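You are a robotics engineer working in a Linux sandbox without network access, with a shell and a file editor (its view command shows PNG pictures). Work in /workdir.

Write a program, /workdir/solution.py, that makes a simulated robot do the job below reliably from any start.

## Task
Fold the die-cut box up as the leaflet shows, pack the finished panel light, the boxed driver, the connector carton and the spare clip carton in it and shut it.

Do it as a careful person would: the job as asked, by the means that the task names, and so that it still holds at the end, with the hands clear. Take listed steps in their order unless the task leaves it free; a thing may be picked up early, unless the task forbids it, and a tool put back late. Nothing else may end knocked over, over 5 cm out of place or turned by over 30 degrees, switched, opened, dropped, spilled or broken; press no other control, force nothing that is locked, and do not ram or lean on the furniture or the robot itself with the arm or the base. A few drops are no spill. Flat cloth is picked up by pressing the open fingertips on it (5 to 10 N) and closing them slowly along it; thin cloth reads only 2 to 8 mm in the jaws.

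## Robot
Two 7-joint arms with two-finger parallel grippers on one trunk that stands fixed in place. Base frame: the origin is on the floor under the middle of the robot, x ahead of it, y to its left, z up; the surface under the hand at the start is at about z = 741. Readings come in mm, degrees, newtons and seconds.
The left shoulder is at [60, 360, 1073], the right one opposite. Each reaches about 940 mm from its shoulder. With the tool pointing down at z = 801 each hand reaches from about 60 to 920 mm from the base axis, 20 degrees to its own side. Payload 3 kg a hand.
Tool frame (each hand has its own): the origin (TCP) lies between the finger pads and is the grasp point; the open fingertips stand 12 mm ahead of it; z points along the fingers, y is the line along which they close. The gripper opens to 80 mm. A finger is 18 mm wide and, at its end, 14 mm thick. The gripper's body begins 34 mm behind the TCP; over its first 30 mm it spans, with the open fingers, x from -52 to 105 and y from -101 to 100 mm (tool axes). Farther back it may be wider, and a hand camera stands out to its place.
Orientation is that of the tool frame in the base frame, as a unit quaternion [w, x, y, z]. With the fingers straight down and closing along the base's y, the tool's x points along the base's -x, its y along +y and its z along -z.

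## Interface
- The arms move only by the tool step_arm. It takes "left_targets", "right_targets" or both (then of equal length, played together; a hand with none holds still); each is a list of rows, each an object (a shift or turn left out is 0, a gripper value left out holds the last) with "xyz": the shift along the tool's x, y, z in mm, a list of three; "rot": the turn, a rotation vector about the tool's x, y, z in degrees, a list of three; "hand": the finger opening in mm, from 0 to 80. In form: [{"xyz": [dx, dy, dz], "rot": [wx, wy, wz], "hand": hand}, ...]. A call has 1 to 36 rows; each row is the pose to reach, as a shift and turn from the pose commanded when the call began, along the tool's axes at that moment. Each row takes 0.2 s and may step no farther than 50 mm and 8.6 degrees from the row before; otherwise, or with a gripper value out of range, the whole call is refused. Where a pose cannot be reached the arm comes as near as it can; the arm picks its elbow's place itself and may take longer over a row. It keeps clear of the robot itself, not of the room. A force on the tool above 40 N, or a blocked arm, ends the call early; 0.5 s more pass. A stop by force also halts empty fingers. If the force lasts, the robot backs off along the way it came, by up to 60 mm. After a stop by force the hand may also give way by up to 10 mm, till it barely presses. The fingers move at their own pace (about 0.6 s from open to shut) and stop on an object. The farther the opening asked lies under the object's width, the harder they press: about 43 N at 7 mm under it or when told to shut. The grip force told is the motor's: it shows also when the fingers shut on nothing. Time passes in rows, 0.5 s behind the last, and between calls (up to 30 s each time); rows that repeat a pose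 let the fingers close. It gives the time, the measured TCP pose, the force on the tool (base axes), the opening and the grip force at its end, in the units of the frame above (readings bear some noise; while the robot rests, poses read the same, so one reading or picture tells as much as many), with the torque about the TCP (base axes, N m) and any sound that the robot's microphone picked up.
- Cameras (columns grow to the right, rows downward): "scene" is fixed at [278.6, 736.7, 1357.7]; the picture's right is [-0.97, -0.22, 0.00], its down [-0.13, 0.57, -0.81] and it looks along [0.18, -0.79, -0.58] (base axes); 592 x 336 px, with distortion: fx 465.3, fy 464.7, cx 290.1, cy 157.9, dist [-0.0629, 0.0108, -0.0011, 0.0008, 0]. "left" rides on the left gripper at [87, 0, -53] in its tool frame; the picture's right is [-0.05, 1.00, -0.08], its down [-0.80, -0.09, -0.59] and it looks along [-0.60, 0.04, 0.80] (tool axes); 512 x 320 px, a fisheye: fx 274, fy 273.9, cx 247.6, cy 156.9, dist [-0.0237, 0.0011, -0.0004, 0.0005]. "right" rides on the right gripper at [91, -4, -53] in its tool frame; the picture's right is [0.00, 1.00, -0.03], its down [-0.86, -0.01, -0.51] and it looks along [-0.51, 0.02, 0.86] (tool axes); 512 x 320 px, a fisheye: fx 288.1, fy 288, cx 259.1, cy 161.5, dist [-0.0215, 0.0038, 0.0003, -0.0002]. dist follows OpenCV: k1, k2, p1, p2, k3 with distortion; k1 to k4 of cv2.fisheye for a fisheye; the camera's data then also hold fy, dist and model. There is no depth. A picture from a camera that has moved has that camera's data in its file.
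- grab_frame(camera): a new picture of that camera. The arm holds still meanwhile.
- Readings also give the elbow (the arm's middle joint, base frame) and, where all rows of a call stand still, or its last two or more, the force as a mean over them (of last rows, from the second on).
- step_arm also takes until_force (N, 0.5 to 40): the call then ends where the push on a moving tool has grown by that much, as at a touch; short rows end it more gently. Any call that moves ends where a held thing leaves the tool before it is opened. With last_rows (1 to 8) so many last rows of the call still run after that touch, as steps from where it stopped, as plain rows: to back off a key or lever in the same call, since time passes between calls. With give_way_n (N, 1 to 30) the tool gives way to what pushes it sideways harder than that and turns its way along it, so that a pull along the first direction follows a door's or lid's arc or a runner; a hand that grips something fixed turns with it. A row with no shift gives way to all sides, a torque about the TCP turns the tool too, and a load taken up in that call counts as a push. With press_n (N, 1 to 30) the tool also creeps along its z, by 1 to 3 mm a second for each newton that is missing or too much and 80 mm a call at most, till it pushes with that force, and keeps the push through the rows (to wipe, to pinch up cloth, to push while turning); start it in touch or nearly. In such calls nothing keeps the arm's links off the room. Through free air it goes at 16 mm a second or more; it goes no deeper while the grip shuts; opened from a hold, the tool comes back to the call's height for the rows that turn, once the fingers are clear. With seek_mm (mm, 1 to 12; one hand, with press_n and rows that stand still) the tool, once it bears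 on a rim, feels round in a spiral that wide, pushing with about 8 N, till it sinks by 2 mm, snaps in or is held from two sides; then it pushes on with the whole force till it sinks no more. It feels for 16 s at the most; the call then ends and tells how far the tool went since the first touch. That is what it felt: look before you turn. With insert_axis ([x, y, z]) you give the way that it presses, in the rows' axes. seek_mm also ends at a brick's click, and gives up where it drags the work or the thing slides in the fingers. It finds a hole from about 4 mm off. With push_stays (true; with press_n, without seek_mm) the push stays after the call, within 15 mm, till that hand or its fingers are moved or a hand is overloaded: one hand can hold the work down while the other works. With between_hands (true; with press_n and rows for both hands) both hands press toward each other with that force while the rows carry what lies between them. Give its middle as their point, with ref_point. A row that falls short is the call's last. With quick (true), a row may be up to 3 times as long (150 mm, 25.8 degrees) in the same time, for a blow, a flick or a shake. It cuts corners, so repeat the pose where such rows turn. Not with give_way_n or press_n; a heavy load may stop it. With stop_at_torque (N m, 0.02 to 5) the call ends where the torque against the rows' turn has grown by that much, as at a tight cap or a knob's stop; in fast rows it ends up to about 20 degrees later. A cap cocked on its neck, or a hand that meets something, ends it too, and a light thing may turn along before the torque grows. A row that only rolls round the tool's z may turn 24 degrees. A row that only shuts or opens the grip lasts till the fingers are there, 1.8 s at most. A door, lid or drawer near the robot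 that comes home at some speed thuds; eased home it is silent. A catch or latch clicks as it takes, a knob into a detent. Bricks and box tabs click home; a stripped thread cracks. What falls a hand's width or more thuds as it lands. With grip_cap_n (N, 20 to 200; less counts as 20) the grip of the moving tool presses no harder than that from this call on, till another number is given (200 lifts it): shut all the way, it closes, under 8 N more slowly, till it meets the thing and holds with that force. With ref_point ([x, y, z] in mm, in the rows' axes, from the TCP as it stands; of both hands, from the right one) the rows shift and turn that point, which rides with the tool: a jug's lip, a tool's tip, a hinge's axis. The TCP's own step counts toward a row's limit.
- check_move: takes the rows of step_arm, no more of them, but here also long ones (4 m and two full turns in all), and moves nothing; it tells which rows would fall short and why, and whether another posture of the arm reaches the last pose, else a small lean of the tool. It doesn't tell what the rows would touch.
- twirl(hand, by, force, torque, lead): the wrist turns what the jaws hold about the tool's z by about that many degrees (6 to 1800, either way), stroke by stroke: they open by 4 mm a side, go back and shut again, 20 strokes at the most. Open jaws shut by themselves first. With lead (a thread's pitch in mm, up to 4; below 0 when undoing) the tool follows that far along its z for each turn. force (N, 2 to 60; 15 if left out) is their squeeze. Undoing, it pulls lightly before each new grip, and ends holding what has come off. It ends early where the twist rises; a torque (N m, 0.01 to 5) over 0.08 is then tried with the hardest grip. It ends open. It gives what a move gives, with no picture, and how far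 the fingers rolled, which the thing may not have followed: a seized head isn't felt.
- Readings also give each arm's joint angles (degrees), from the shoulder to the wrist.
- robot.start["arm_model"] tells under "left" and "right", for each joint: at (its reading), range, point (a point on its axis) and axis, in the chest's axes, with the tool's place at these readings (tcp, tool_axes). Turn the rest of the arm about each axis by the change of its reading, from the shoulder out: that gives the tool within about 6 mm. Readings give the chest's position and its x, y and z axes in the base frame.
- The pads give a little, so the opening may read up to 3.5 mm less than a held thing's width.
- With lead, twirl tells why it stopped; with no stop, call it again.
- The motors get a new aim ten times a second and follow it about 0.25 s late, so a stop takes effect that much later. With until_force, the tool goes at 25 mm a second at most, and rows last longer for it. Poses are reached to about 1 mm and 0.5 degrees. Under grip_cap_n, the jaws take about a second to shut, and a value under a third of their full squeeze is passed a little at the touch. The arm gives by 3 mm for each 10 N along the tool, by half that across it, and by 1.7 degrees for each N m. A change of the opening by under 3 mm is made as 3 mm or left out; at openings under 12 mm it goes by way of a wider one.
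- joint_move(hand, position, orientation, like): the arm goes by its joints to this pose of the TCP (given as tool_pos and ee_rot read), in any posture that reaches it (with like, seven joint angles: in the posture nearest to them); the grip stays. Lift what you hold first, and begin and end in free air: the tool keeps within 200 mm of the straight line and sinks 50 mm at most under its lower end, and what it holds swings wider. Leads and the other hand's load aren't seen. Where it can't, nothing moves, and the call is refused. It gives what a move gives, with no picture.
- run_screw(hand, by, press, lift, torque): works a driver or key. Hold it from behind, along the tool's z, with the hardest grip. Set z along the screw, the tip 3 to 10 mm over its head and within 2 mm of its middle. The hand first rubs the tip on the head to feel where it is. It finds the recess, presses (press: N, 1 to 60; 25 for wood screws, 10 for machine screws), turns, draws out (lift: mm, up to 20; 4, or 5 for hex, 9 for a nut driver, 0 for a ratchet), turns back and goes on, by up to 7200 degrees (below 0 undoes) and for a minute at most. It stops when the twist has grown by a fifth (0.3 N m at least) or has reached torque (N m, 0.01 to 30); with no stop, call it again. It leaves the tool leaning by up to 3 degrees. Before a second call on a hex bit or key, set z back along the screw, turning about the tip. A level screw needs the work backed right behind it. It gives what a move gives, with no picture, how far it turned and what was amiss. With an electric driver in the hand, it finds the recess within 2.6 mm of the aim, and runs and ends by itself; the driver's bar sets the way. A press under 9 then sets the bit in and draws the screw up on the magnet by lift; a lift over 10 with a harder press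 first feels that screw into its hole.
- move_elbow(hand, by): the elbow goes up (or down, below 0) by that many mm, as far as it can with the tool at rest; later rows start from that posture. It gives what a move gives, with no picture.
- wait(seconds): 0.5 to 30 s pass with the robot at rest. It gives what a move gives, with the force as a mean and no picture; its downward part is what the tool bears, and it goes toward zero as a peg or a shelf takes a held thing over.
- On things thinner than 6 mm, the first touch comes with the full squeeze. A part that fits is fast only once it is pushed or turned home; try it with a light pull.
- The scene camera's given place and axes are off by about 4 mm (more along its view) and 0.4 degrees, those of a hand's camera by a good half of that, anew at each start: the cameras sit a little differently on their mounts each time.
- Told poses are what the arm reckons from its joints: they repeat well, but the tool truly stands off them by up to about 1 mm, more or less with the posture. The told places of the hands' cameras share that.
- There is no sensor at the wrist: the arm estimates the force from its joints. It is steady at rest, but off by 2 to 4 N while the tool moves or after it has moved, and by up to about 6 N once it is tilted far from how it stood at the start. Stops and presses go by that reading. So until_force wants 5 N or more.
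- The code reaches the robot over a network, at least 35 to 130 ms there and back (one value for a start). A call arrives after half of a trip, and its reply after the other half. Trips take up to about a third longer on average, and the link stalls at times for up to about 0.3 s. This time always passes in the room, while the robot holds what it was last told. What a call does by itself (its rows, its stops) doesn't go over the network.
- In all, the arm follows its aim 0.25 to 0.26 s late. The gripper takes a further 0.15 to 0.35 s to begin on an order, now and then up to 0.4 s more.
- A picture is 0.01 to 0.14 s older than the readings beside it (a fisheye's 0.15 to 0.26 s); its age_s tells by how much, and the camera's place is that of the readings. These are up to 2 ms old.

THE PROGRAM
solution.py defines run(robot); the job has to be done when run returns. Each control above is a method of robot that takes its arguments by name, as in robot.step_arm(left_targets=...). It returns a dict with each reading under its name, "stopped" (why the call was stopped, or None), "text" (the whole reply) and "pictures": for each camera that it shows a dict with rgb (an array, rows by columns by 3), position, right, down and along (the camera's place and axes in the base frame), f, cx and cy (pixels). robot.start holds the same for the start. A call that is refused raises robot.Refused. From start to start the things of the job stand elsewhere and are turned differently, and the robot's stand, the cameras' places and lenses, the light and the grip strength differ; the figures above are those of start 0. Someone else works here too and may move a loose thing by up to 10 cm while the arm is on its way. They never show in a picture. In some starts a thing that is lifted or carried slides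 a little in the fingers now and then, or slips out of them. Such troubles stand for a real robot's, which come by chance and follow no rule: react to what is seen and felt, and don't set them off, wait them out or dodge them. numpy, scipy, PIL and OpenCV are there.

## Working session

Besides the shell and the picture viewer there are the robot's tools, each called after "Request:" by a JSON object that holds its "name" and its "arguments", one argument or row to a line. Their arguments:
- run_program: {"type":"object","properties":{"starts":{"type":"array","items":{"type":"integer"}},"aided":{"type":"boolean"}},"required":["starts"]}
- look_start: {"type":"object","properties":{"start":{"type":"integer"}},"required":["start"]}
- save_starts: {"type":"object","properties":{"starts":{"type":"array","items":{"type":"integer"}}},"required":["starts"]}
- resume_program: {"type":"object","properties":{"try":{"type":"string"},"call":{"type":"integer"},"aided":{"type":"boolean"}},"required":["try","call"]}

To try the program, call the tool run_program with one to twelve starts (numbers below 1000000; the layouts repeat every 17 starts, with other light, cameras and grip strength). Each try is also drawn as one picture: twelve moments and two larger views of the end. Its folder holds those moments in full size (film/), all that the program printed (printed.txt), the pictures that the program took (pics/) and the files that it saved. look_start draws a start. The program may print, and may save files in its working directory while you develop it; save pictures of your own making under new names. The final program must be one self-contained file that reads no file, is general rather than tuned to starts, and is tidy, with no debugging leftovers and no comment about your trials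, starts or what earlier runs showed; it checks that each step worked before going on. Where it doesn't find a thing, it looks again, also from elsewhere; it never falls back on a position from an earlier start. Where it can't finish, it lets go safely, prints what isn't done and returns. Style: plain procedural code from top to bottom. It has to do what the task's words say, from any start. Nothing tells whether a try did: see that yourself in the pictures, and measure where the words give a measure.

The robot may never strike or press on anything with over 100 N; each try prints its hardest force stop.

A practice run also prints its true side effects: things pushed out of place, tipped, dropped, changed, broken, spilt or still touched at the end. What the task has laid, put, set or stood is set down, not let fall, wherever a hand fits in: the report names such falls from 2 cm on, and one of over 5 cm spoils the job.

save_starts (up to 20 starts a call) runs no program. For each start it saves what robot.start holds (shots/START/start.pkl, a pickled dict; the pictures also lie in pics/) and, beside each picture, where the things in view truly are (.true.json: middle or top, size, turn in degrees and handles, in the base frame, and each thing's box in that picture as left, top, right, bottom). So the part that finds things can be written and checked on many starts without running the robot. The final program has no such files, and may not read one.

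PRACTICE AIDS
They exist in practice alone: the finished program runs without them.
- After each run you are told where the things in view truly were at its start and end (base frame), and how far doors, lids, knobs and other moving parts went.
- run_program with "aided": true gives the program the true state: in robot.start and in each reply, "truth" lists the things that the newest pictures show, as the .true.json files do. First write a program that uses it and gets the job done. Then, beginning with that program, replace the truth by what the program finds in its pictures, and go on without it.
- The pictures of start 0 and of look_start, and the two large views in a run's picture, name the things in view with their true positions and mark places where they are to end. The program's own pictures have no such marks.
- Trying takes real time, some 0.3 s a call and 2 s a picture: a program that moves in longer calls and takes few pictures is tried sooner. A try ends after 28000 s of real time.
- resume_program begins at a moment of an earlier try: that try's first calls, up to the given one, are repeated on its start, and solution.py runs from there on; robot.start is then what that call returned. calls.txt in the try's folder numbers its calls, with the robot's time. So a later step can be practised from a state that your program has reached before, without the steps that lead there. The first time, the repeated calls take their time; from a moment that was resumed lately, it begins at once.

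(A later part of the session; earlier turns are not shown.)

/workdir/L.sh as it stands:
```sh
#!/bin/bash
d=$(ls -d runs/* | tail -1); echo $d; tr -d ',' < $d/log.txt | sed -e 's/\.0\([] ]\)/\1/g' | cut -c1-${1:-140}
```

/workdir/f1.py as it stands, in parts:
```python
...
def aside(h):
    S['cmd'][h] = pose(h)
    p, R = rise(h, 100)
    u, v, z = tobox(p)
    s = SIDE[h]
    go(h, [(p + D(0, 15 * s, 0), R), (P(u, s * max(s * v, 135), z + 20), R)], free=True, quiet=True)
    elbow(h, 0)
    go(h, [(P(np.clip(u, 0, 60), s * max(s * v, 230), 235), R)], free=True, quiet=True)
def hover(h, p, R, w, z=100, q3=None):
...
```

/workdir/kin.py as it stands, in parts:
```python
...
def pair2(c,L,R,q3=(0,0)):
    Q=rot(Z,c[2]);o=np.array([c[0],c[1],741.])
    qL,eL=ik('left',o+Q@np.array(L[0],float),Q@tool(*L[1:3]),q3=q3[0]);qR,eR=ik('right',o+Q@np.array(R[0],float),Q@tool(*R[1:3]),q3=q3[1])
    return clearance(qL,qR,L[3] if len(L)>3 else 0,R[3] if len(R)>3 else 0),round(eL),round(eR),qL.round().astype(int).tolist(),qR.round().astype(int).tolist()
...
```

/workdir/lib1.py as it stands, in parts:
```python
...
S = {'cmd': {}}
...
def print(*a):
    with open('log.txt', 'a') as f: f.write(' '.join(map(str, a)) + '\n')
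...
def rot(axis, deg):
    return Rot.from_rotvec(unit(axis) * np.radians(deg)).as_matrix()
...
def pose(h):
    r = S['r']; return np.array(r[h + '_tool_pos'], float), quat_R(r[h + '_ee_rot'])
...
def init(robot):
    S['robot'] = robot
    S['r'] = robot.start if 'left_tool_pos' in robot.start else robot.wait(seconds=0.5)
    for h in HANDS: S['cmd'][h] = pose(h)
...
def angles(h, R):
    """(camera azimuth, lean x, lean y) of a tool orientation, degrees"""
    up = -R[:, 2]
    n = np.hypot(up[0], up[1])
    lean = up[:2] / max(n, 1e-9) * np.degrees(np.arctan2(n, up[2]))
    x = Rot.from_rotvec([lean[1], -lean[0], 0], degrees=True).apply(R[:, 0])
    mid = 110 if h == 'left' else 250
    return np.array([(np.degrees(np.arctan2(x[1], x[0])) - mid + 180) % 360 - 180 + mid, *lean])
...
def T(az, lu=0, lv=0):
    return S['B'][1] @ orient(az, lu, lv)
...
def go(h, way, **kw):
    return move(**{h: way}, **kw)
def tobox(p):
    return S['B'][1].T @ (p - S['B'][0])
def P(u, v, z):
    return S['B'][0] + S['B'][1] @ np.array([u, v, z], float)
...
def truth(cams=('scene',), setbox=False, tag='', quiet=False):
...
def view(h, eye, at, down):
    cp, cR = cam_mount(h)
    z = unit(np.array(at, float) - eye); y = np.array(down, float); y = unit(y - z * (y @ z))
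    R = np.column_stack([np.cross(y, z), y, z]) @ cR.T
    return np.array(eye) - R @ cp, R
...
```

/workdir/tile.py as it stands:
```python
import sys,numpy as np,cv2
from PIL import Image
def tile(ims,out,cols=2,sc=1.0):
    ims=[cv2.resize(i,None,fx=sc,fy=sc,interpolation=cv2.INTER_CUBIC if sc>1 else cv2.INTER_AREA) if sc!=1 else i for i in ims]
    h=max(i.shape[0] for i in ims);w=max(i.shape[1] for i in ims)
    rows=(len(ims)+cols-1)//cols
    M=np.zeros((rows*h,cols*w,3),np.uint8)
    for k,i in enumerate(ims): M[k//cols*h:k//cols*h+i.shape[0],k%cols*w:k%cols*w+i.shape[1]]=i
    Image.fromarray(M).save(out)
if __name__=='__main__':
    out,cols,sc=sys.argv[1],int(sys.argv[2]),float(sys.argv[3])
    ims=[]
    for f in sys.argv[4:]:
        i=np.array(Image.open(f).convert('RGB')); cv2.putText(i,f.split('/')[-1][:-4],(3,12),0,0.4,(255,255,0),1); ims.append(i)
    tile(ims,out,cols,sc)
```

Request:
{"name": "resume_program", "arguments": {
  "try": "048_start12",
  "call": 218,
  "aided": true
}}

```text
start 12: the program ran to its end; ended at 422 s after 16 calls; force stops 0; side effects: none; picture: runs/049_start12/film.png
truly, at the start (base frame, mm): die-cut box middle [546.0, 13.0, 733.0], turned 170.0 degrees; finished panel light middle [522.0, 382.0, 820.0], turned 4.0 degrees; die-cut box inside top [545.0, 11.0, 734.0], turned 170.0 degrees; boxed driver middle [453.0, -428.0, 742.0], turned -17.0 degrees; connector carton middle [631.0, -510.0, 741.0], turned -179.0 degrees; spare clip carton middle [709.0, -329.0, 741.0], turned -95.0 degrees; die-cut box right side middle [402.0, 37.0, 733.0], turned to 0.0 degrees (shut 90.0, open 0.0); die-cut box right front ear middle [423.0, 159.0, 733.0], turned to 0.0 degrees (shut 90.0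, open 0.0); die-cut box front wall middle [567.0, 135.0, 733.0], turned to -0.0 degrees (shut 90.0, open 0.0); die-cut box wall top middle [572.0, 165.0, 733.0], turned to -0.0 degrees (shut 90.0, open 0.0); die-cut box inner wall middle [577.0, 194.0, 733.0], turned to -0.0 degrees (shut 90.0, open 0.0); die-cut box right back ear middle [381.0, -85.0, 733.0], turned to 0.0 degrees (shut 90.0, open 0.0); die-cut box back wall middle [525.0, -110.0, 733.0], turned to -0.0 degrees (shut 90.0, open 0.0); die-cut box lid middle [505.0, -227.0, 733.0], turned to 0.0 degrees (shut 90.0, open 0.0); die-cut box lid flap middle [486.0, -340.0, 733.0], turned to 0.0 degrees (shut 90.0, open 0.0); spring clip middle [450.0, 371.0, 819.0], turned to -0.0 degrees (shut 0.0, open 140.0)
truly, at the end (base frame, mm): die-cut box middle [487.0, 23.0, 733.0], turned 167.0 degrees; finished panel light middle [522.0, 382.0, 820.0], turned 4.0 degrees; die-cut box inside top [486.0, 21.0, 734.0], turned 167.0 degrees; boxed driver middle [453.0, -428.0, 742.0], turned -17.0 degrees; connector carton middle [631.0, -510.0, 741.0], turned -179.0 degrees; spare clip carton middle [709.0, -329.0, 741.0], turned -95.0 degrees; die-cut box inner wall middle [510.0, 122.0, 793.0], turned to 45.3 degrees (shut 90.0, open 0.0); die-cut box wall top middle [515.0, 147.0, 779.0], turned to 57.1 degrees (shut 90.0, open 0.0); die-cut box front wall middle [512.0, 133.0, 755.0], turned to 54.6 degrees (shut 90.0, open 0.0); die-cut box right front ear middle [418.0, 137.0, 761.0], turned to 88.1 degrees (shut 90.0, open 0.0); die-cut box left front ear middle [598.0, 95.0, 762.0], turned to 87.7 degrees (shut 90.0, open 0.0); die-cut box right side middle [368.0, 51.0, 759.0], turned to 85.6 degrees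 (shut 90.0, open 0.0); die-cut box left side middle [605.0, -4.0, 759.0], turned to 84.9 degrees (shut 90.0, open 0.0); die-cut box left back ear middle [556.0, -90.0, 762.0], turned to 89.8 degrees (shut 90.0, open 0.0); die-cut box right back ear middle [375.0, -48.0, 761.0], turned to 88.8 degrees (shut 90.0, open 0.0); die-cut box lid middle [432.0, -214.0, 733.0], turned to -0.0 degrees (shut 90.0, open 0.0)
truly, parts that move: die-cut box right side turns from 90 (shut) to 0 (open) degrees: 0 at the start, 0 to 91.5 on the way, 85.6 at the end; die-cut box right front ear turns from 90 (shut) to 0 (open) degrees: 0 at the start, 0 to 102.3 on the way, 88.1 at the end; die-cut box front wall turns from 90 (shut) to 0 (open) degrees: -0 at the start, -0 to 90.9 on the way, 54.6 at the end; die-cut box wall top turns from 90 (shut) to 0 (open) degrees: -0 at the start, -0 to 98 on the way, 57.1 at the end; die-cut box inner wall turns from 90 (shut) to 0 (open) degrees: -0 at the start, -8.5 to 86.1 on the way, 45.3 at the end; die-cut box right back ear turns from 90 (shut) to 0 (open) degrees: 0 at the start, 0 to 89.3 on the way, 88.8 at the end; die-cut box back wall turns from 90 (shut) to 0 (open) degrees: -0 at the start, -0 to 0.7 on the way, 0 at the end; die-cut box lid turns from 90 (shut) to 0 (open) degrees: 0 at the start, -0.2 to 0 on the way, -0 at the end
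```

```bash
cd /workdir && ./L.sh 150
```

```text
runs/049_start12
#1 412s l [-0.3 83.2 26.2] e [-0.3 -0.3 -1.8] 0.1 F [-1 -1 6] w 32.7 2 o [0 0 0] 
#2 TRUTH  FrWa=90 InWa=52 WaTo=98 lBaEa=90 lSi=90 rBaEa=89 rSi=90 [([487 21 733] 167 0)]
#3 414s l [-0.8 85.5 25.2] e [-0.8 -0.5 -2.8] 0.3 F [0 -1 3] w 27.7 2 o [0 0 0] 
#4 TRUTH  FrWa=90 InWa=59 WaTo=97 lBaEa=90 lSi=90 rBaEa=89 rSi=90 [([487 21 733] 167 0)]
#5 415s l [-0.8 88.1 25.1] e [-0.8 0.1 -3.9] 0.4 F [0 0 2] w 25.4 11 o [0 0 0] 
#6 TRUTH  FrWa=90 InWa=62 WaTo=97 lBaEa=90 lSi=90 rBaEa=89 rSi=90 [([487 23 733] 167 0)]
#7 416s l [-0.5 90.6 27.1] e [-0.5 0.6 -2.9] 0.4 F [0 0 2] w 23.8 17 o [0 -1 0] 
#8 TRUTH  FrWa=89 InWa=65 WaTo=96 lBaEa=90 lSi=90 rBaEa=89 rSi=90 [([487 24 734] 167 1)]
#9 417s l [-1.2 92.3 27.6] e [-1.2 0.3 -3.4] 0.7 F [0 1 3] w 22.1 22 o [0 -1 0] 
#10 TRUTH  FrWa=89 InWa=73 WaTo=90 lBaEa=90 lSi=89 rBaEa=89 rSi=89 [([487 25 734] 167 1)]
#11 419s l [-0.8 94.5 27.8] e [-0.8 0.5 -3.2] 0.8 F [1 1 3] w 20.5 23 o [0 -1 0] 
#12 TRUTH  FrWa=89 InWa=79 WaTo=85 lBaEa=90 lSi=89 rBaEa=89 rSi=89 [([488 26 734] 167 1)]
#13 421s l [-0.8 96.3 27.8] e [-0.8 0.3 -3.2] 0.6 F [0 1 4] w 18.8 25 o [0 -1 0] 
#14 TRUTH  FrWa=89 InWa=86 WaTo=81 lBaEa=90 lSi=89 rBaEa=89 rSi=89 [([488 28 734] 167 1)]
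#15 422s l [-1.1 95.2 95.6] e [-1.1 0.2 -4.4] 0.3 F [0 -1 0] w 39.9 0 o [0 -2 1] 
#16 TRUTH  FrWa=56 InWa=46 WaTo=57 lBaEa=90 lSi=85 rBaEa=89 rFrEa=88 rSi=86 [([487 23 733] 167 0)]
```

```bash
cd /workdir && cat > m.py <<'EOF'

def run(robot):
    init(robot)
    S['B'] = (np.array([488, 28, 731.0]), rot(Z, -13))
    S['n'] = 0
    h = 'left'
    p, R = pose(h)
    pr, Rr = view('right', P(60, -60, 70), P(40, 90, 15), -Z)
    print(angles('right', Rr), tobox(pr))
    go('right', [(P(66, -130, 120), T(270 + 180 - 60, 0, -20))], free=True)
    truth(('right', 'left'))
    for k in range(3):
        go(h, [(p, R, 0)] * 6)
        truth((h,))
        go(h, [(p, R, 30)] * 4)
        truth((h,))
    go(h, [(p, R, 0)] * 6)
    truth((h, 'right'))
EOF
cat lib1.py f1.py f2.py m.py > solution.py
```

```text
(no output)
```

Request:
{"name": "resume_program", "arguments": {
  "try": "049_start12",
  "call": 232,
  "aided": true
}}

```text
start 12: the program ran to its end; ended at 439 s after 19 calls; force stops 0; side effects: pz box front is still touched; pz box inner is still touched; picture: runs/050_start12/film.png
truly, at the start (base frame, mm): die-cut box middle [546.0, 13.0, 733.0], turned 170.0 degrees; finished panel light middle [522.0, 382.0, 820.0], turned 4.0 degrees; die-cut box inside top [545.0, 11.0, 734.0], turned 170.0 degrees; boxed driver middle [453.0, -428.0, 742.0], turned -17.0 degrees; connector carton middle [631.0, -510.0, 741.0], turned -179.0 degrees; spare clip carton middle [709.0, -329.0, 741.0], turned -95.0 degrees; die-cut box right side middle [402.0, 37.0, 733.0], turned to 0.0 degrees (shut 90.0, open 0.0); die-cut box right front ear middle [423.0, 159.0, 733.0], turned to 0.0 degrees (shut 90.0, open 0.0); die-cut box front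 wall middle [567.0, 135.0, 733.0], turned to -0.0 degrees (shut 90.0, open 0.0); die-cut box wall top middle [572.0, 165.0, 733.0], turned to -0.0 degrees (shut 90.0, open 0.0); die-cut box inner wall middle [577.0, 194.0, 733.0], turned to -0.0 degrees (shut 90.0, open 0.0); die-cut box right back ear middle [381.0, -85.0, 733.0], turned to 0.0 degrees (shut 90.0, open 0.0); die-cut box back wall middle [525.0, -110.0, 733.0], turned to -0.0 degrees (shut 90.0, open 0.0); die-cut box lid middle [505.0, -227.0, 733.0], turned to 0.0 degrees (shut 90.0, open 0.0); die-cut box lid flap middle [486.0, -340.0, 733.0], turned to 0.0 degrees (shut 90.0, open 0.0); spring clip middle [450.0, 371.0, 819.0], turned to -0.0 degrees (shut 0.0, open 140.0)
truly, at the end (base frame, mm): die-cut box middle [487.0, 22.0, 733.0], turned 167.0 degrees; die-cut box inside top [487.0, 21.0, 734.0], turned 167.0 degrees; boxed driver middle [453.0, -428.0, 742.0], turned -17.0 degrees; connector carton middle [631.0, -510.0, 741.0], turned -179.0 degrees; spare clip carton middle [709.0, -329.0, 741.0], turned -95.0 degrees; die-cut box front wall middle [509.0, 118.0, 759.0], turned to 89.9 degrees (shut 90.0, open 0.0); die-cut box inner wall middle [507.0, 111.0, 762.0], turned to 109.0 degrees (shut 90.0, open 0.0); die-cut box wall top middle [508.0, 114.0, 787.0], turned to 71.1 degrees (shut 90.0, open 0.0); die-cut box left front ear middle [597.0, 94.0, 760.0], turned to 89.6 degrees (shut 90.0, open 0.0); die-cut box left back ear middle [555.0, -90.0, 760.0], turned to 89.7 degrees (shut 90.0, open 0.0); die-cut box back wall middle [460.0, -99.0, 733.0], turned to -0.1 degrees (shut 90.0, open 0.0); die-cut box right side middle [370.0, 49.0, 759.0], turned to 88.4 degrees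 (shut 90.0, open 0.0); die-cut box left side middle [604.0, -4.0, 759.0], turned to 88.4 degrees (shut 90.0, open 0.0); die-cut box lid middle [433.0, -215.0, 733.0], turned to 0.0 degrees (shut 90.0, open 0.0); die-cut box right back ear middle [377.0, -50.0, 760.0], turned to 88.6 degrees (shut 90.0, open 0.0); die-cut box left lid wing middle [565.0, -249.0, 733.0], turned to 0.1 degrees (shut 90.0, open 0.0)
truly, parts that move: die-cut box right side turns from 90 (shut) to 0 (open) degrees: 0 at the start, 0 to 90.3 on the way, 88.4 at the end; die-cut box right front ear turns from 90 (shut) to 0 (open) degrees: 0 at the start, 0 to 91.9 on the way, 89.8 at the end; die-cut box front wall turns from 90 (shut) to 0 (open) degrees: -0 at the start, -0 to 90.3 on the way, 89.9 at the end; die-cut box wall top turns from 90 (shut) to 0 (open) degrees: -0 at the start, -0 to 98 on the way, 71.1 at the end; die-cut box inner wall turns from 90 (shut) to 0 (open) degrees: -0 at the start, -0 to 110 on the way, 109 at the end; die-cut box right back ear turns from 90 (shut) to 0 (open) degrees: 0 at the start, 0 to 89.2 on the way, 88.6 at the end; die-cut box back wall turns from 90 (shut) to 0 (open) degrees: -0 at the start, -0.1 to 0.7 on the way, -0.1 at the end; die-cut box lid turns from 90 (shut) to 0 (open) degrees: 0 at the start, 0 to 0 on the way, 0 at the end
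```

```bash
cd /workdir && ./L.sh 150; ls runs/050_start12/pics | tail -30
```

```text
runs/050_start12
[  82.4   -9.9 -105.7] [52.6 13.5  0.7]
#1 424s r [66.4 -130.3 119.6] e [0.4 -0.3 -0.4] 0.4 F [-1 -3 2] w 0 21 o [1 1 3] 
#3 TRUTH  FrWa=90 InWa=92 WaTo=77 lBaEa=90 lFrEa=90 lSi=88 rSi=88 [([488 26 734] 167 1)]
#4 426s l [-0.2 88.9 27.6] e [0.1 -0.3 -0.2] 0.3 F [1 1 2] w 17.2 21 o [0 -2 1] 
#5 TRUTH  FrWa=90 InWa=93 WaTo=76 lBaEa=90 lFrEa=90 lSi=88 rSi=88 [([488 26 734] 167 1)]
#6 428s l [-0.4 88.7 27.9] e [-0.1 -0.5 0.1] 0.7 F [0 0 1] w 30.4 1 o [0 -2 1] 
#7 TRUTH  FrWa=88 InWa=79 WaTo=75 lBaEa=90 lFrEa=89 lSi=88 rSi=88 [([489 32 733] 167 0)]
#8 431s l [-0.3 89.1 27.7] e [0 -0.1 -0.1] 0.8 F [1 0 0] w 9.2 27 o [0 -2 1] 
#9 TRUTH  FrWa=90 InWa=109 WaTo=71 lBaEa=90 lFrEa=90 lSi=88 rBaEa=89 rSi=88 [([487 23 733] 167 0)]
#10 433s l [-0.3 89.1 27.7] e [0 -0.1 -0.1] 0.8 F [1 0 0] w 30.4 0 o [0 -2 1] 
#11 TRUTH  FrWa=90 InWa=109 WaTo=70 lBaEa=90 lFrEa=90 lSi=88 rBaEa=89 rSi=88 [([487 23 733] 167 0)]
#12 435s l [-0.4 89.1 27.7] e [-0.1 -0.1 -0.1] 0.8 F [0 0 0] w 9.2 27 o [0 -2 1] 
#13 TRUTH  FrWa=90 InWa=110 WaTo=70 lBaEa=90 lFrEa=90 lSi=88 rBaEa=89 rSi=88 [([487 23 733] 167 0)]
#14 437s l [-0.2 88.9 28.1] e [0.1 -0.3 0.3] 0.8 F [1 -1 1] w 30.4 1 o [0 -2 1] 
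#15 TRUTH  FrWa=88 InWa=86 WaTo=70 lBaEa=90 lFrEa=89 lSi=88 rSi=88 [([489 30 733] 167 0)]
#16 439s l [-0.2 88.9 27.5] e [0.1 -0.3 -0.3] 0.8 F [1 -1 3] w 9.2 27 o [0 -2 1] 
#18 TRUTH  FrWa=90 InWa=109 WaTo=71 lBaEa=90 lFrEa=90 lSi=88 rBaEa=89 rSi=88 [([487 22 733] 167 0)]
278_left.json
278_left.png
279_right.json
279_right.png
281_right.json
281_right.png
282_left.json
282_left.png
284_left.json
284_left.png
286_left.json
286_left.png
288_left.json
288_left.png
291_left.json
291_left.png
293_left.json
293_left.png
295_left.json
295_left.png
297_left.json
297_left.png
298_right.json
298_right.png
```

```bash
cd /workdir && cat > m.py <<'EOF'

def run(robot):
    init(robot)
    S['B'] = (np.array([487, 22, 731.0]), rot(Z, -13))
    S['n'] = 0
    h = 'left'
    p, R = pose(h)
    go(h, [(p, R, 13)] * 6)
    truth((h,))
    go(h, [(p - Z * 12, R)], until_force=5, step=1)
    truth((h,))
    for F in (10, 18, 26):
        go(h, [S['cmd'][h]] * 10, press_n=F)
        truth((h,))
    p, R = pose(h)
    go(h, [(p + Z * 3, R, 40)] * 4 + [(p + Z * 70, R, 40)])
    truth((h, 'right'))
EOF
cat lib1.py f1.py f2.py m.py > solution.py
```

```text
(no output)
```

Request:
{"name": "resume_program", "arguments": {
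  "try": "050_start12",
  "call": 251,
  "aided": true
}}

```text
start 12: the program ran to its end; ended at 452 s after 13 calls; force stops 0; side effects: none; picture: runs/051_start12/film.png
truly, at the start (base frame, mm): die-cut box middle [546.0, 13.0, 733.0], turned 170.0 degrees; finished panel light middle [522.0, 382.0, 820.0], turned 4.0 degrees; die-cut box inside top [545.0, 11.0, 734.0], turned 170.0 degrees; boxed driver middle [453.0, -428.0, 742.0], turned -17.0 degrees; connector carton middle [631.0, -510.0, 741.0], turned -179.0 degrees; spare clip carton middle [709.0, -329.0, 741.0], turned -95.0 degrees; die-cut box right side middle [402.0, 37.0, 733.0], turned to 0.0 degrees (shut 90.0, open 0.0); die-cut box right front ear middle [423.0, 159.0, 733.0], turned to 0.0 degrees (shut 90.0, open 0.0); die-cut box front wall middle [567.0, 135.0, 733.0], turned to -0.0 degrees (shut 90.0, open 0.0); die-cut box wall top middle [572.0, 165.0, 733.0], turned to -0.0 degrees (shut 90.0, open 0.0); die-cut box inner wall middle [577.0, 194.0, 733.0], turned to -0.0 degrees (shut 90.0, open 0.0); die-cut box right back ear middle [381.0, -85.0, 733.0], turned to 0.0 degrees (shut 90.0, open 0.0); die-cut box back wall middle [525.0, -110.0, 733.0], turned to -0.0 degrees (shut 90.0, open 0.0); die-cut box lid middle [505.0, -227.0, 733.0], turned to 0.0 degrees (shut 90.0, open 0.0); die-cut box lid flap middle [486.0, -340.0, 733.0], turned to 0.0 degrees (shut 90.0, open 0.0); spring clip middle [450.0, 371.0, 819.0], turned to -0.0 degrees (shut 0.0, open 140.0)
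truly, at the end (base frame, mm): die-cut box middle [487.0, 23.0, 733.0], turned 167.0 degrees; finished panel light middle [522.0, 382.0, 820.0], turned 4.0 degrees; die-cut box inside top [487.0, 21.0, 734.0], turned 167.0 degrees; boxed driver middle [453.0, -428.0, 742.0], turned -17.0 degrees; connector carton middle [631.0, -510.0, 741.0], turned -179.0 degrees; spare clip carton middle [709.0, -329.0, 741.0], turned -95.0 degrees; die-cut box wall top middle [509.0, 115.0, 787.0], turned to 69.9 degrees (shut 90.0, open 0.0); die-cut box inner wall middle [508.0, 111.0, 762.0], turned to 108.2 degrees (shut 90.0, open 0.0); die-cut box front wall middle [509.0, 118.0, 759.0], turned to 89.8 degrees (shut 90.0, open 0.0); die-cut box left back ear middle [555.0, -90.0, 760.0], turned to 89.7 degrees (shut 90.0, open 0.0); die-cut box right front ear middle [420.0, 135.0, 760.0], turned to 89.6 degrees (shut 90.0, open 0.0); die-cut box left front ear middle [597.0, 95.0, 760.0], turned to 89.6 degrees (shut 90.0, open 0.0); die-cut box back wall middle [460.0, -98.0, 733.0], turned to -0.0 degrees (shut 90.0, open 0.0); die-cut box right side middle [370.0, 50.0, 759.0], turned to 88.3 degrees (shut 90.0, open 0.0); die-cut box left side middle [605.0, -4.0, 759.0], turned to 88.3 degrees (shut 90.0, open 0.0); die-cut box lid middle [433.0, -214.0, 733.0], turned to 0.0 degrees (shut 90.0, open 0.0)
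truly, parts that move: die-cut box right side turns from 90 (shut) to 0 (open) degrees: 0 at the start, 0 to 88.7 on the way, 88.3 at the end; die-cut box right front ear turns from 90 (shut) to 0 (open) degrees: 0 at the start, 0 to 89.6 on the way, 89.6 at the end; die-cut box front wall turns from 90 (shut) to 0 (open) degrees: -0 at the start, -0 to 90 on the way, 89.8 at the end; die-cut box wall top turns from 90 (shut) to 0 (open) degrees: -0 at the start, -0 to 80.6 on the way, 69.9 at the end; die-cut box inner wall turns from 90 (shut) to 0 (open) degrees: -0 at the start, -0 to 110 on the way, 108.2 at the end; die-cut box right back ear turns from 90 (shut) to 0 (open) degrees: 0 at the start, 0 to 89.1 on the way, 88.6 at the end; die-cut box back wall turns from 90 (shut) to 0 (open) degrees: -0 at the start, -0.1 to 0.7 on the way, -0 at the end; die-cut box lid turns from 90 (shut) to 0 (open) degrees: 0 at the start, 0 to 0 on the way, 0 at the end
```

```bash
cd /workdir && ./L.sh 150; python tile.py v/a.png 2 1.3 runs/050_start12/pics/281_right.png $(ls runs/051_start12/pics/*right.png | tail -1)
```

```text
runs/051_start12
#1 441s l [-0.6 95 27.6] e [0 0 0.1] 0 F [1 -1 0] w 13.2 0 o [0 -2 1] 
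#2 TRUTH  FrWa=90 InWa=109 WaTo=70 lBaEa=90 lFrEa=90 lSi=88 rBaEa=89 rSi=88 [([487 23 733] 167 0)]
#3 442s l [-0.7 95.1 24.3] e [-0.1 0.1 8.8] 0.1 F [0 -1 0] w 13.2 0 o [0 -2 1] touch
#4 TRUTH  FrWa=90 InWa=109 WaTo=70 lBaEa=90 lFrEa=90 lSi=88 rBaEa=89 rSi=88 [([487 23 733] 167 0)]
#5 445s l [-0.2 94.8 24.2] e [0.5 -0.3 -0.1] 0.3 F [-4 1 10] w 13.2 0 o [0 -2 1] 
#6 TRUTH  FrWa=90 InWa=109 WaTo=70 lBaEa=90 lFrEa=90 lSi=88 rBaEa=89 rSi=88 [([487 23 733] 167 0)]
#7 448s l [-0.1 94.7 24.1] e [0.1 -0.1 -0.1] 0.2 F [-7 2 18] w 13.2 0 o [0 -2 1] 
#8 TRUTH  FrWa=90 InWa=108 WaTo=70 lBaEa=90 lFrEa=90 lSi=88 rBaEa=89 rSi=88 [([487 23 733] 167 0)]
#9 450s l [-0.1 94.7 23.9] e [0 0 -0.2] 0.1 F [-8 2 25] w 13.2 0 o [0 -2 1] 
#10 TRUTH  FrWa=90 InWa=108 WaTo=70 lBaEa=90 lFrEa=90 lSi=88 rBaEa=89 rSi=88 [([487 23 733] 167 0)]
#11 452s l [-0.1 95.5 83.2] e [0 0.8 -10.7] 0.7 F [0 0 0] w 40.3 0 o [-2 -1 -1] 
#13 TRUTH  FrWa=90 InWa=108 WaTo=70 lBaEa=90 lFrEa=90 lSi=88 rFrEa=90 rSi=88 [([487 23 733] 167 0)]
```

View /workdir/v/a.png

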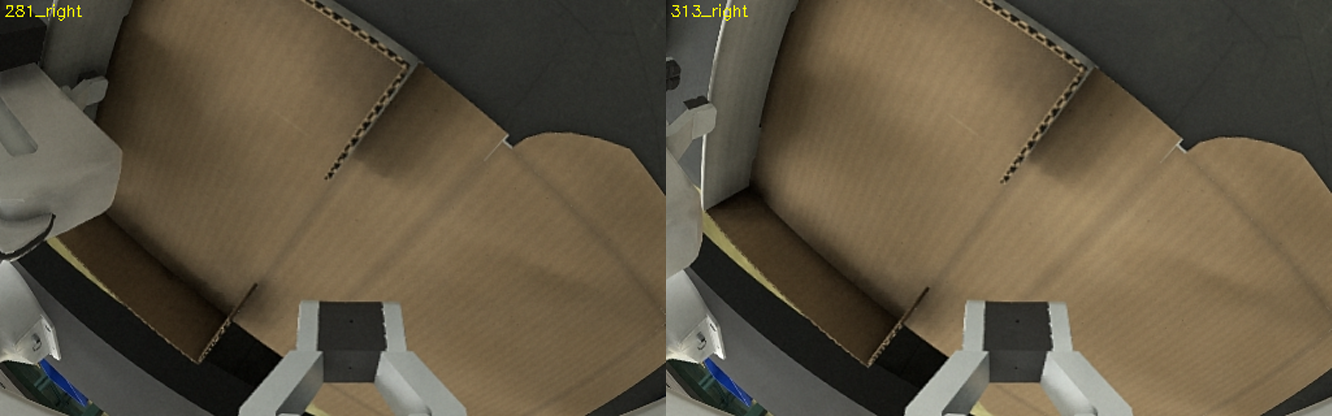

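```bash
cd /workdir && cat > m.py <<'EOF'

def run(robot):
    init(robot)
    S['B'] = (np.array([487, 22, 731.0]), rot(Z, -13))
    S['n'] = 0
    h = 'left'
    p, R = pose(h)
    go(h, [(p, R, 0)] * 3, grip_cap_n=20)
    for F in (10, 18, 26):
        r = go(h, [S['cmd'][h]] * 10, press_n=F)
        truth((h,))
    print(r['text'], list(r.keys()))
    p, R = pose(h)
    go(h, [(p + Z * 3, R, 40)] * 4 + [(p + Z * 70, R, 40)])
    truth((h, 'right'))
EOF
cat lib1.py f1.py f2.py m.py > solution.py
```

```text
(no output)
```

Request:
{"name": "resume_program", "arguments": {
  "try": "050_start12",
  "call": 251,
  "aided": true
}}

```text
start 12: the program ran to its end; ended at 450 s after 10 calls; force stops 0; side effects: none; picture: runs/052_start12/film.png
truly, at the start (base frame, mm): die-cut box middle [546.0, 13.0, 733.0], turned 170.0 degrees; finished panel light middle [522.0, 382.0, 820.0], turned 4.0 degrees; die-cut box inside top [545.0, 11.0, 734.0], turned 170.0 degrees; boxed driver middle [453.0, -428.0, 742.0], turned -17.0 degrees; connector carton middle [631.0, -510.0, 741.0], turned -179.0 degrees; spare clip carton middle [709.0, -329.0, 741.0], turned -95.0 degrees; die-cut box right side middle [402.0, 37.0, 733.0], turned to 0.0 degrees (shut 90.0, open 0.0); die-cut box right front ear middle [423.0, 159.0, 733.0], turned to 0.0 degrees (shut 90.0, open 0.0); die-cut box front wall middle [567.0, 135.0, 733.0], turned to -0.0 degrees (shut 90.0, open 0.0); die-cut box wall top middle [572.0, 165.0, 733.0], turned to -0.0 degrees (shut 90.0, open 0.0); die-cut box inner wall middle [577.0, 194.0, 733.0], turned to -0.0 degrees (shut 90.0, open 0.0); die-cut box right back ear middle [381.0, -85.0, 733.0], turned to 0.0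 degrees (shut 90.0, open 0.0); die-cut box back wall middle [525.0, -110.0, 733.0], turned to -0.0 degrees (shut 90.0, open 0.0); die-cut box lid middle [505.0, -227.0, 733.0], turned to 0.0 degrees (shut 90.0, open 0.0); die-cut box lid flap middle [486.0, -340.0, 733.0], turned to 0.0 degrees (shut 90.0, open 0.0); spring clip middle [450.0, 371.0, 819.0], turned to -0.0 degrees (shut 0.0, open 140.0)
truly, at the end (base frame, mm): die-cut box middle [487.0, 22.0, 733.0], turned 167.0 degrees; finished panel light middle [522.0, 382.0, 820.0], turned 4.0 degrees; die-cut box inside top [487.0, 21.0, 734.0], turned 167.0 degrees; boxed driver middle [453.0, -428.0, 742.0], turned -17.0 degrees; connector carton middle [631.0, -510.0, 741.0], turned -179.0 degrees; spare clip carton middle [709.0, -329.0, 741.0], turned -95.0 degrees; die-cut box wall top middle [508.0, 114.0, 786.0], turned to 83.5 degrees (shut 90.0, open 0.0); die-cut box inner wall middle [507.0, 111.0, 761.0], turned to 95.6 degrees (shut 90.0, open 0.0); die-cut box front wall middle [509.0, 118.0, 759.0], turned to 89.5 degrees (shut 90.0, open 0.0); die-cut box left back ear middle [555.0, -90.0, 760.0], turned to 89.7 degrees (shut 90.0, open 0.0); die-cut box left front ear middle [597.0, 94.0, 760.0], turned to 89.6 degrees (shut 90.0, open 0.0); die-cut box right front ear middle [420.0, 134.0, 760.0], turned to 89.6 degrees (shut 90.0, open 0.0); die-cut box back wall middle [460.0, -99.0, 733.0], turned to -0.0 degrees (shut 90.0, open 0.0); die-cut box left side middle [604.0, -4.0, 759.0], turned to 89.0 degrees (shut 90.0, open 0.0); die-cut box right side middle [370.0, 49.0, 759.0], turned to 89.0 degrees (shut 90.0, open 0.0); die-cut box lid middle [433.0, -215.0, 733.0], turned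 to 0.0 degrees (shut 90.0, open 0.0)
truly, parts that move: die-cut box right side turns from 90 (shut) to 0 (open) degrees: 0 at the start, 0 to 89 on the way, 89 at the end; die-cut box right front ear turns from 90 (shut) to 0 (open) degrees: 0 at the start, 0 to 89.6 on the way, 89.6 at the end; die-cut box front wall turns from 90 (shut) to 0 (open) degrees: -0 at the start, -0 to 90 on the way, 89.5 at the end; die-cut box wall top turns from 90 (shut) to 0 (open) degrees: -0 at the start, -0 to 83.5 on the way, 83.5 at the end; die-cut box inner wall turns from 90 (shut) to 0 (open) degrees: -0 at the start, -0 to 109 on the way, 95.6 at the end; die-cut box right back ear turns from 90 (shut) to 0 (open) degrees: 0 at the start, 0 to 88.6 on the way, 88.6 at the end; die-cut box back wall turns from 90 (shut) to 0 (open) degrees: -0 at the start, -0.1 to -0 on the way, -0 at the end; die-cut box lid turns from 90 (shut) to 0 (open) degrees: 0 at the start, 0 to 0 on the way, 0 at the end
```

```bash
cd /workdir && ./L.sh 250
```

```text
runs/052_start12
#1 440s l [-0.7 94.8 27.6] e [-0.1 -0 0] 0 F [0 -1 1] w 9.2 16 o [0 -2 1] 
#2 443s l [-0.7 94.8 27.6] e [-0.1 -0 0] 0.1 F [-3 0 10] w 9.2 16 o [0 -2 1] 
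#3 TRUTH  FrWa=90 InWa=109 WaTo=72 lBaEa=90 lFrEa=90 lSi=88 rBaEa=89 rSi=88 [([487 22 733] 167 0)]
#4 445s l [-0.1 94.9 25.9] e [0.7 0.2 -1.7] 0.3 F [-6 1 19] w 9.2 17 o [0 -2 1] 
   TEXT ['heard: click click']
#5 TRUTH  FrWa=90 InWa=100 WaTo=80 lBaEa=90 lFrEa=90 lSi=89 rBaEa=89 rSi=89 [([487 22 733] 167 0)]
#6 448s l [0.7 94.8 22.9] e [0.7 -0.1 -3] 0 F [-7 1 25] w 9.2 17 o [0 -2 1] 
#7 TRUTH  FrWa=90 InWa=100 WaTo=80 lBaEa=90 lFrEa=90 lSi=89 rBaEa=89 rSi=89 [([487 22 733] 167 0)]
time_s: 447.8
left_tool_pos: [509 114.2 753.9]
left_ee_rot: [0.004 0.112 0.994 0]
left_ft_force: [-6.3 2.5 25.4]
left_mean force: [-5.94 2.55 24.26]
left_torque: [0 -0.05 0.07]
left_grip_width: 9.2
left_grasp_force: 16.8
left_joint angles: [24.8 30.6 3 132.4 -6 16.6 20.3]
left_elbow: [269.1 259.1 1303]
right_tool_pos: [522.5 -113.4 851]
right_ee_rot: [-0.163 0.974 0.147 0.063]
right_ft_force: [-0.9 -1.9 1.2]
right_mean force: [-0.82 -1.83 1.25]
right_torque: [0.4 0.04 0.08]
right_grip_width: 0.0
right_grasp_force: 21.3
right_joint angles: [-2.3 18.4 29.6 139.1 28.9 14.1 -199.5]
right_elbow: [229 -326 1350.1]
left joints allow a turn about the tool's z of: [270 -150]
chest position: [-0.4 -0.1 1072.9]
chest axes: [[1 0 0.0006] [0 1 0] [-0.0006 0 1]]
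stops so far: 2 the hardest at 41 N ['stopped' 'text' 'time_s' 'left_tool_pos' 'left_ee_rot' 'left_ft_force' 'left_mean force' 'left_torque' 'left_grip_width' 'left_grasp_force' 'left_joint angles' 'left_elbow' 'right_tool_pos' 'right_ee_rot' 'right_
#8 450s l [-0 94.7 81.6] e [-0.7 -0.1 -11.3] 0.4 F [1 -1 -1] w 40.3 0 o [1 -1 0] 
#10 TRUTH  FrWa=90 InWa=96 WaTo=84 lBaEa=90 lFrEa=90 lSi=89 rFrEa=90 rSi=89 [([487 22 733] 167 0)]
```

```bash
cd /workdir
cat tr.py; python tr.py; cat shots/12/pics/*scene*.true.json | python -c "
import json,sys
d=json.load(sys.stdin)
for t in (d if isinstance(d,list) else d.get('things',d)):
    if not t['name'].startswith('die-cut box ') : print(t)"
```

```text
import json,glob,pickle
def truths(s):
    T={}
    for f in glob.glob(f'shots/{s}/pics/*.true.json'):
        d=json.load(open(f))
        for t in (d if isinstance(d,list) else d.get('things',d)): T[t['name']]=t
    return T
E=[300,330,290,470,400,430,450,370,415,440,385,335,350,353,485,440,460]
if __name__=='__main__':
    for s in range(17):
        T=truths(s);g=lambda n:[int(x) for x in T[n]['centre'][:2]]+[int(T[n]['yaw'])] if n in T else None
        b=g('die-cut box');b[2]=b[2]%360-180
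        print(s,'edge',E[s],'box',b,'lamp',g('finished panel light'),g('boxed driver'),g('connector carton'),g('spare clip carton'))
0 edge 300 box [552, 45, -14] lamp [522, 340, -4] [542, -375, 158] [326, -329, 51] [408, -363, -94]
1 edge 330 box [594, -31, -5] lamp [540, 247, -3] [390, -475, -179] [487, -505, 40] [768, -539, 174]
2 edge 290 box [450, 150, 3] lamp [509, 491, -4] [590, -259, 52] [410, -312, -133] [742, -240, 125]
3 edge 470 box [662, 85, -9] lamp [669, 366, 3] [934, -261, 78] [757, -503, -8] [749, -401, 81]
4 edge 400 box [590, -99, -29] lamp [666, 219, -6] [640, -439, -131] [473, -512, -135] [716, -553, 139]
5 edge 430 box [608, -6, -21] lamp [645, 289, -7] [607, -486, 68] [671, -496, -8] [459, -470, 168]
6 edge 450 box [651, 77, -38] lamp [642, 366, 2] [883, -453, -113] [514, -429, 28] [698, -463, 30]
7 edge 370 box [545, 85, 19] lamp [536, 384, 6] [865, -284, -160] [652, -403, -48] [490, -290, 127]
8 edge 415 box [607, 23, -11] lamp [624, 336, 0] [572, -496, -91] [840, -404, 8] [561, -387, 99]
9 edge 440 box [674, 55, -4] lamp [609, 308, 6] [648, -501, -114] [635, -372, 168] [766, -399, 137]
10 edge 385 box [535, 10, 8] lamp [569, 374, 2] [778, -315, 7] [528, -412, 38] [664, -393, 48]
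11 edge 335 box [569, 15, -38] lamp [577, 302, -6] [638, -348, -177] [360, -449, -175] [456, -406, -8]
12 edge 350 box [546, 13, -10] lamp [522, 382, 4] [453, -428, -17] [631, -510, -179] [709, -329, -95]
13 edge 353 box [561, 4, 2] lamp [555, 278, 2] [723, -574, -124] [515, -452, -122] [748, -425, -171]
14 edge 485 box [679, -60, -2] lamp [672, 352, 1] [908, -394, -175] [882, -334, 29] [660, -492, 32]
15 edge 440 box [572, -99, 1] lamp [630, 195, -3] [501, -583, -101] [890, -531, -8] [730, -548, 178]
16 edge 460 box [643, -86, -18] lamp [682, 248, -5] [741, -622, 58] [748, -483, 112] [567, -576, 108]
{'name': 'die-cut box', 'centre': [546.0, 13.0, 733.0], 'size': [239.0, 195.0, 3.0], 'yaw': 170.0, 'tilt': 0, 'foot_top_z': [731.0, 734.0], 'box': [219, 129, 310, 181]}
{'name': 'finished panel light', 'centre': [522.0, 382.0, 820.0], 'size': [170.0, 170.0, 36.0], 'yaw': 4.0, 'tilt': 92, 'foot_top_z': [734.0, 905.0], 'box': [177, 65, 217, 108]}
{'name': 'boxed driver', 'centre': [453.0, -428.0, 742.0], 'size': [70.0, 36.0, 22.0], 'yaw': -17.0, 'tilt': 0, 'foot_top_z': [731.0, 753.0], 'box': [317, 235, 347, 257]}
{'name': 'connector carton', 'centre': [631.0, -510.0, 741.0], 'size': [42.0, 30.0, 20.0], 'yaw': -179.0, 'tilt': 0, 'foot_top_z': [731.0, 751.0], 'box': [393, 223, 412, 241]}
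{'name': 'spare clip carton', 'centre': [709.0, -329.0, 741.0], 'size': [42.0, 34.0, 20.0], 'yaw': -95.0, 'tilt': 0, 'foot_top_z': [731.0, 751.0], 'box': [364, 177, 382, 193]}
{'name': 'spring clip', 'centre': [450.0, 371.0, 819.0], 'handles': [[442.0, 382.0, 820.0]], 'moves': 'turns', 'axis': [0.0, -0.04, 1.0], 'pivot': [463.0, 363.0, 819.0], 'now': -0.0, 'shut_open': [0.0, 140.0], 'box': [179, 93, 188, 99]}
```

```bash
cd /workdir && cat > t1.py <<'EOF'
from kin import *
cs=[(565,35),(525,58),(585,88),(480,85),(480,180),(610,190)]
def worst(L,R,yaw,q3):
    o=[pair2((*c,yaw),L,R,q3) for c in cs]
    return min(x[0][0] for x in o),max(max(x[1],x[2]) for x in o)
v=-245
for yaw in (-15,-9,0):
  print(yaw)
  for H in [((45,v-30,15),335,(14,-12))]:
   print('near',H,[worst(L,H,yaw,(5,30)) for L in (((-127,v+10,13),90,(-3,0),60),((-108,v+10,44),90,(-3,8),42),((-103,v+10,45),90,(-3,14),24),((-88,v+25,20),180,(0,14),0))])
  for H in [((-40,v+25,15),180,(-12,12)),((-40,v+25,15),170,(-10,16)),((-20,v+25,15),170,(-10,18))]:
   print('far',H,[worst(H,R,yaw,(5,30)) for R in (((127,v-10,13),270,(3,0),60),((108,v-10,44),270,(3,-8),42),((103,v-10,45),270,(3,-14),24),((88,v-45,20),360,(0,-14),0))])
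  for H in [((0,-225,15),90,(0,12)),((0,-235,15),90,(0,16)),((0,-225,15),180,(0,12))]:
   print('flap',H,[worst(H,R,yaw,(5,20)) for R in (((0,-350,13),180,(0,-3),60),((0,-325,45),180,(0,-3),24),((0,-310,20),270,(0,-10),0))])
EOF
python t1.py
```

```text
-15
near ((45, -275, 15), 335, (14, -12)) [(37, 0), (22, 0), (28, 0), (30, 0)]
far ((-40, -220, 15), 180, (-12, 12)) [(37, 0), (33, 0), (28, 0), (47, 0)]
far ((-40, -220, 15), 170, (-10, 16)) [(7, 0), (-18, 0), (-26, 0), (26, 0)]
far ((-20, -220, 15), 170, (-10, 18)) [(-10, 0), (-32, 0), (-40, 0), (14, 0)]
flap ((0, -225, 15), 90, (0, 12)) [(-17, 0), (-35, 0), (-50, 0)]
flap ((0, -235, 15), 90, (0, 16)) [(-22, 0), (-35, 0), (-62, 0)]
flap ((0, -225, 15), 180, (0, 12)) [(-52, 0), (-50, 0), (-50, 0)]
-9
near ((45, -275, 15), 335, (14, -12)) [(37, 0), (23, 0), (29, 0), (32, 0)]
far ((-40, -220, 15), 180, (-12, 12)) [(28, 0), (27, 0), (28, 0), (36, 0)]
far ((-40, -220, 15), 170, (-10, 16)) [(32, 0), (33, 0), (35, 0), (37, 0)]
far ((-20, -220, 15), 170, (-10, 18)) [(-1, 0), (-24, 0), (-28, 0), (-3, 0)]
flap ((0, -225, 15), 90, (0, 12)) [(-17, 0), (-35, 0), (-39, 0)]
flap ((0, -235, 15), 90, (0, 16)) [(-22, 0), (-35, 0), (-52, 0)]
flap ((0, -225, 15), 180, (0, 12)) [(-52, 0), (-50, 0), (-42, 0)]
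0
near ((45, -275, 15), 335, (14, -12)) [(37, 0), (22, 0), (27, 0), (29, 0)]
far ((-40, -220, 15), 180, (-12, 12)) [(19, 0), (22, 0), (28, 0), (27, 0)]
far ((-40, -220, 15), 170, (-10, 16)) [(20, 0), (26, 0), (34, 0), (36, 0)]
far ((-20, -220, 15), 170, (-10, 18)) [(10, 5), (19, 5), (18, 5), (35, 5)]
flap ((0, -225, 15), 90, (0, 12)) [(-17, 0), (-35, 0), (-22, 0)]
flap ((0, -235, 15), 90, (0, 16)) [(-22, 0), (-35, 0), (-37, 0)]
flap ((0, -225, 15), 180, (0, 12)) [(-52, 0), (-50, 0), (-41, 0)]
```

```bash
cd /workdir && cat > t1.py <<'EOF'
from kin import *
import itertools
cs=[(565,35),(480,85),(480,180),(610,190)]
def worst(L,R,yaw,q3):
    o=[pair2((*c,yaw),L,R,q3) for c in cs]
    return min(x[0][0] for x in o)-max(max(x[1],x[2]) for x in o)*5
res=[]
for vh,az,lu,lv,a in itertools.product((-230,-255),(165,180,195),(-14,-20),(6,14),(10,16)):
    H=((-18,vh,18),az,(lu,lv))
    w=[worst(H,R,-9,(5,30)) for R in (((18+a*.2,-350,14),360,(a,-3),60),((18+a*.2,-330,45),360,(a,-3),24))]
    res.append((min(w),vh,az,lu,lv,a,w))
for r in sorted(res)[::-1][:14]:print(r)
EOF
time python t1.py
```

```text
(19, -230, 180, -20, 14, 16, [29, 19])
(15, -230, 165, -20, 14, 16, [29, 15])
(14, -230, 180, -20, 14, 10, [19, 14])
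(13, -230, 180, -14, 14, 16, [21, 13])
(13, -230, 180, -20, 6, 16, [26, 13])
(10, -230, 165, -20, 6, 16, [21, 10])
(9, -230, 180, -14, 14, 10, [11, 9])
(9, -230, 165, -20, 14, 10, [23, 9])
(8, -230, 165, -14, 14, 16, [23, 8])
(7, -230, 180, -20, 6, 10, [17, 7])
(6, -230, 180, -14, 6, 16, [18, 6])
(6, -255, 165, -20, 6, 16, [8, 6])
(5, -255, 180, -20, 6, 16, [11, 5])
(3, -230, 165, -14, 14, 10, [18, 3])
real	0m2.671s
user	0m2.792s
sys	0m0.056s
```

```bash
cd /workdir
cat > f3.py <<'EOF'

def arc(a):
    return np.array([0, -np.cos(np.radians(a)), np.sin(np.radians(a))])

def fold_back():
    h, w = 'right', 40
    z0 = 0
    def at(a, r, dz=0, g=w):
        R = T(180, 0, np.interp(a, [0, 40, 88], [-4, -15, -2]))
        return P(*(np.array([0, -97.5, z0 + dz]) + r * arc(a))) - R @ [0, -g / 2, 12.4], R, g
    hover(h, *at(0, 289, 7), 90, 10)
    if go(h, [at(0, 289, -4)], until_force=5, step=1.5)['stopped']:
        z0 = pose(h)[0][2] - at(0, 289)[0][2]
    d = 3
    for i in range(6):
        r = go(h, [at(0, 282.5 - d, -0.7)], step=1.4)
        if r[h + '_grasp_force'] > 3.5 or r['stopped']: break
        d += min(4, (4.5 - r[h + '_grasp_force']) * 1.6)
    go(h, [at(a, 282.5 - d) for a in (0.3, 1, 2, 3, 4, 5, 6, 8, 10, 12, 14, 16, 18, 20)])
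    truth((h, 'left'))
    go(h, [at(a, np.interp(a, [20, 50, 75], [282.5 - d, 272, 260])) for a in np.linspace(23, 88, 20)])
    truth((h, 'left'))
    go(h, [at(88, 260, 0, g) for g in (28, 16, 3, 0, 0, 0)])
    def held(a, flap):
        lean = a + flap - 90
        return P(*(np.array([0, -97.5, 1.5]) + 238.2 * arc(a) + 34.2 * arc(a + flap))), T(180, 0, lean), 0
    go(h, [held(a, 88 - a) for a in np.linspace(85, 1, 20)])
    truth((h, 'left'))
    go(h, [held(1, f) for f in (95, 103, 110, 115, 118, 110, 90, 70, 90, 110, 118)])
    truth((h, 'left'))
    go(h, [held(1, 80), held(12, 60)])
    p, R, _ = held(12, 60)
    go(h, [(p, R, 30)] * 4 + [(p - R[:, 2] * 130, R, 30)], step=12)
    truth((h, 'left', 'scene'))
EOF
cat > m.py <<'EOF'

def run(robot):
    init(robot)
    S['B'] = (np.array([487, 22, 731.0]), rot(Z, -13))
    S['n'] = 0
    go('left', [S['cmd']['left']] * 6, press_n=12, push_stays=True)
    aside('right')
    fold_back()
EOF
cat lib1.py f1.py f2.py f3.py m.py > solution.py
```

```text
(no output)
```

Request:
{"name": "resume_program", "arguments": {
  "try": "052_start12",
  "call": 258,
  "aided": true
}}

```text
start 12: the program ran to its end; ended at 491 s after 28 calls; force stops 1, the hardest at 40 N; side effects: pz box front is still touched; pz box inner is still touched; picture: runs/053_start12/film.png
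truly, at the start (base frame, mm): die-cut box middle [546.0, 13.0, 733.0], turned 170.0 degrees; finished panel light middle [522.0, 382.0, 820.0], turned 4.0 degrees; die-cut box inside top [545.0, 11.0, 734.0], turned 170.0 degrees; boxed driver middle [453.0, -428.0, 742.0], turned -17.0 degrees; connector carton middle [631.0, -510.0, 741.0], turned -179.0 degrees; spare clip carton middle [709.0, -329.0, 741.0], turned -95.0 degrees; die-cut box right side middle [402.0, 37.0, 733.0], turned to 0.0 degrees (shut 90.0, open 0.0); die-cut box right front ear middle [423.0, 159.0, 733.0], turned to 0.0 degrees (shut 90.0, open 0.0); die-cut box front wall middle [567.0, 135.0, 733.0], turned to -0.0 degrees (shut 90.0, open 0.0); die-cut box wall top middle [572.0, 165.0, 733.0], turned to -0.0 degrees (shut 90.0, open 0.0); die-cut box inner wall middle [577.0, 194.0, 733.0], turned to -0.0 degrees (shut 90.0, open 0.0); die-cut box right back ear middle [381.0, -85.0, 733.0], turned to 0.0 degrees (shut 90.0, open 0.0); die-cut box back wall middle [525.0, -110.0, 733.0], turned to -0.0 degrees (shut 90.0, open 0.0); die-cut box lid middle [505.0, -227.0, 733.0], turned to 0.0 degrees (shut 90.0, open 0.0); die-cut box lid flap middle [486.0, -340.0, 733.0], turned to 0.0 degrees (shut 90.0, open 0.0); spring clip middle [450.0, 371.0, 819.0], turned to -0.0 degrees (shut 0.0, open 140.0)
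truly, at the end (base frame, mm): die-cut box middle [488.0, 24.0, 733.0], turned 167.0 degrees; finished panel light middle [522.0, 382.0, 820.0], turned 4.0 degrees; die-cut box inside top [488.0, 22.0, 734.0], turned 167.0 degrees; boxed driver middle [453.0, -428.0, 742.0], turned -17.0 degrees; connector carton middle [631.0, -510.0, 741.0], turned -179.0 degrees; spare clip carton middle [709.0, -329.0, 741.0], turned -95.0 degrees; die-cut box front wall middle [510.0, 119.0, 760.0], turned to 89.6 degrees (shut 90.0, open 0.0); die-cut box inner wall middle [508.0, 113.0, 761.0], turned to 99.0 degrees (shut 90.0, open 0.0); die-cut box wall top middle [509.0, 116.0, 786.0], turned to 81.4 degrees (shut 90.0, open 0.0); die-cut box left front ear middle [598.0, 96.0, 760.0], turned to 89.6 degrees (shut 90.0, open 0.0); die-cut box right front ear middle [421.0, 136.0, 760.0], turned to 89.6 degrees (shut 90.0, open 0.0); die-cut box left side middle [605.0, -3.0, 759.0], turned to 88.9 degrees (shut 90.0, open 0.0); die-cut box right side middle [371.0, 50.0, 759.0], turned to 88.9 degrees (shut 90.0, open 0.0); die-cut box lid flap middle [410.0, -325.0, 733.0], turned to 0.7 degrees (shut 90.0, open 0.0); die-cut box left back ear middle [556.0, -88.0, 760.0], turned to 89.7 degrees (shut 90.0, open 0.0); die-cut box right back ear middle [379.0, -49.0, 760.0], turned to 88.6 degrees (shut 90.0, open 0.0)
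truly, parts that move: die-cut box right side turns from 90 (shut) to 0 (open) degrees: 0 at the start, 0 to 88.9 on the way, 88.9 at the end; die-cut box right front ear turns from 90 (shut) to 0 (open) degrees: 0 at the start, 0 to 89.6 on the way, 89.6 at the end; die-cut box front wall turns from 90 (shut) to 0 (open) degrees: -0 at the start, -0 to 90 on the way, 89.6 at the end; die-cut box wall top turns from 90 (shut) to 0 (open) degrees: -0 at the start, -0 to 81.4 on the way, 81.4 at the end; die-cut box inner wall turns from 90 (shut) to 0 (open) degrees: -0 at the start, -0 to 109 on the way, 99 at the end; die-cut box right back ear turns from 90 (shut) to 0 (open) degrees: 0 at the start, 0 to 88.6 on the way, 88.6 at the end; die-cut box back wall turns from 90 (shut) to 0 (open) degrees: -0 at the start, -0.1 to -0 on the way, -0 at the end; die-cut box lid turns from 90 (shut) to 0 (open) degrees: 0 at the start, 0 to 12.6 on the way, 0 at the end
```

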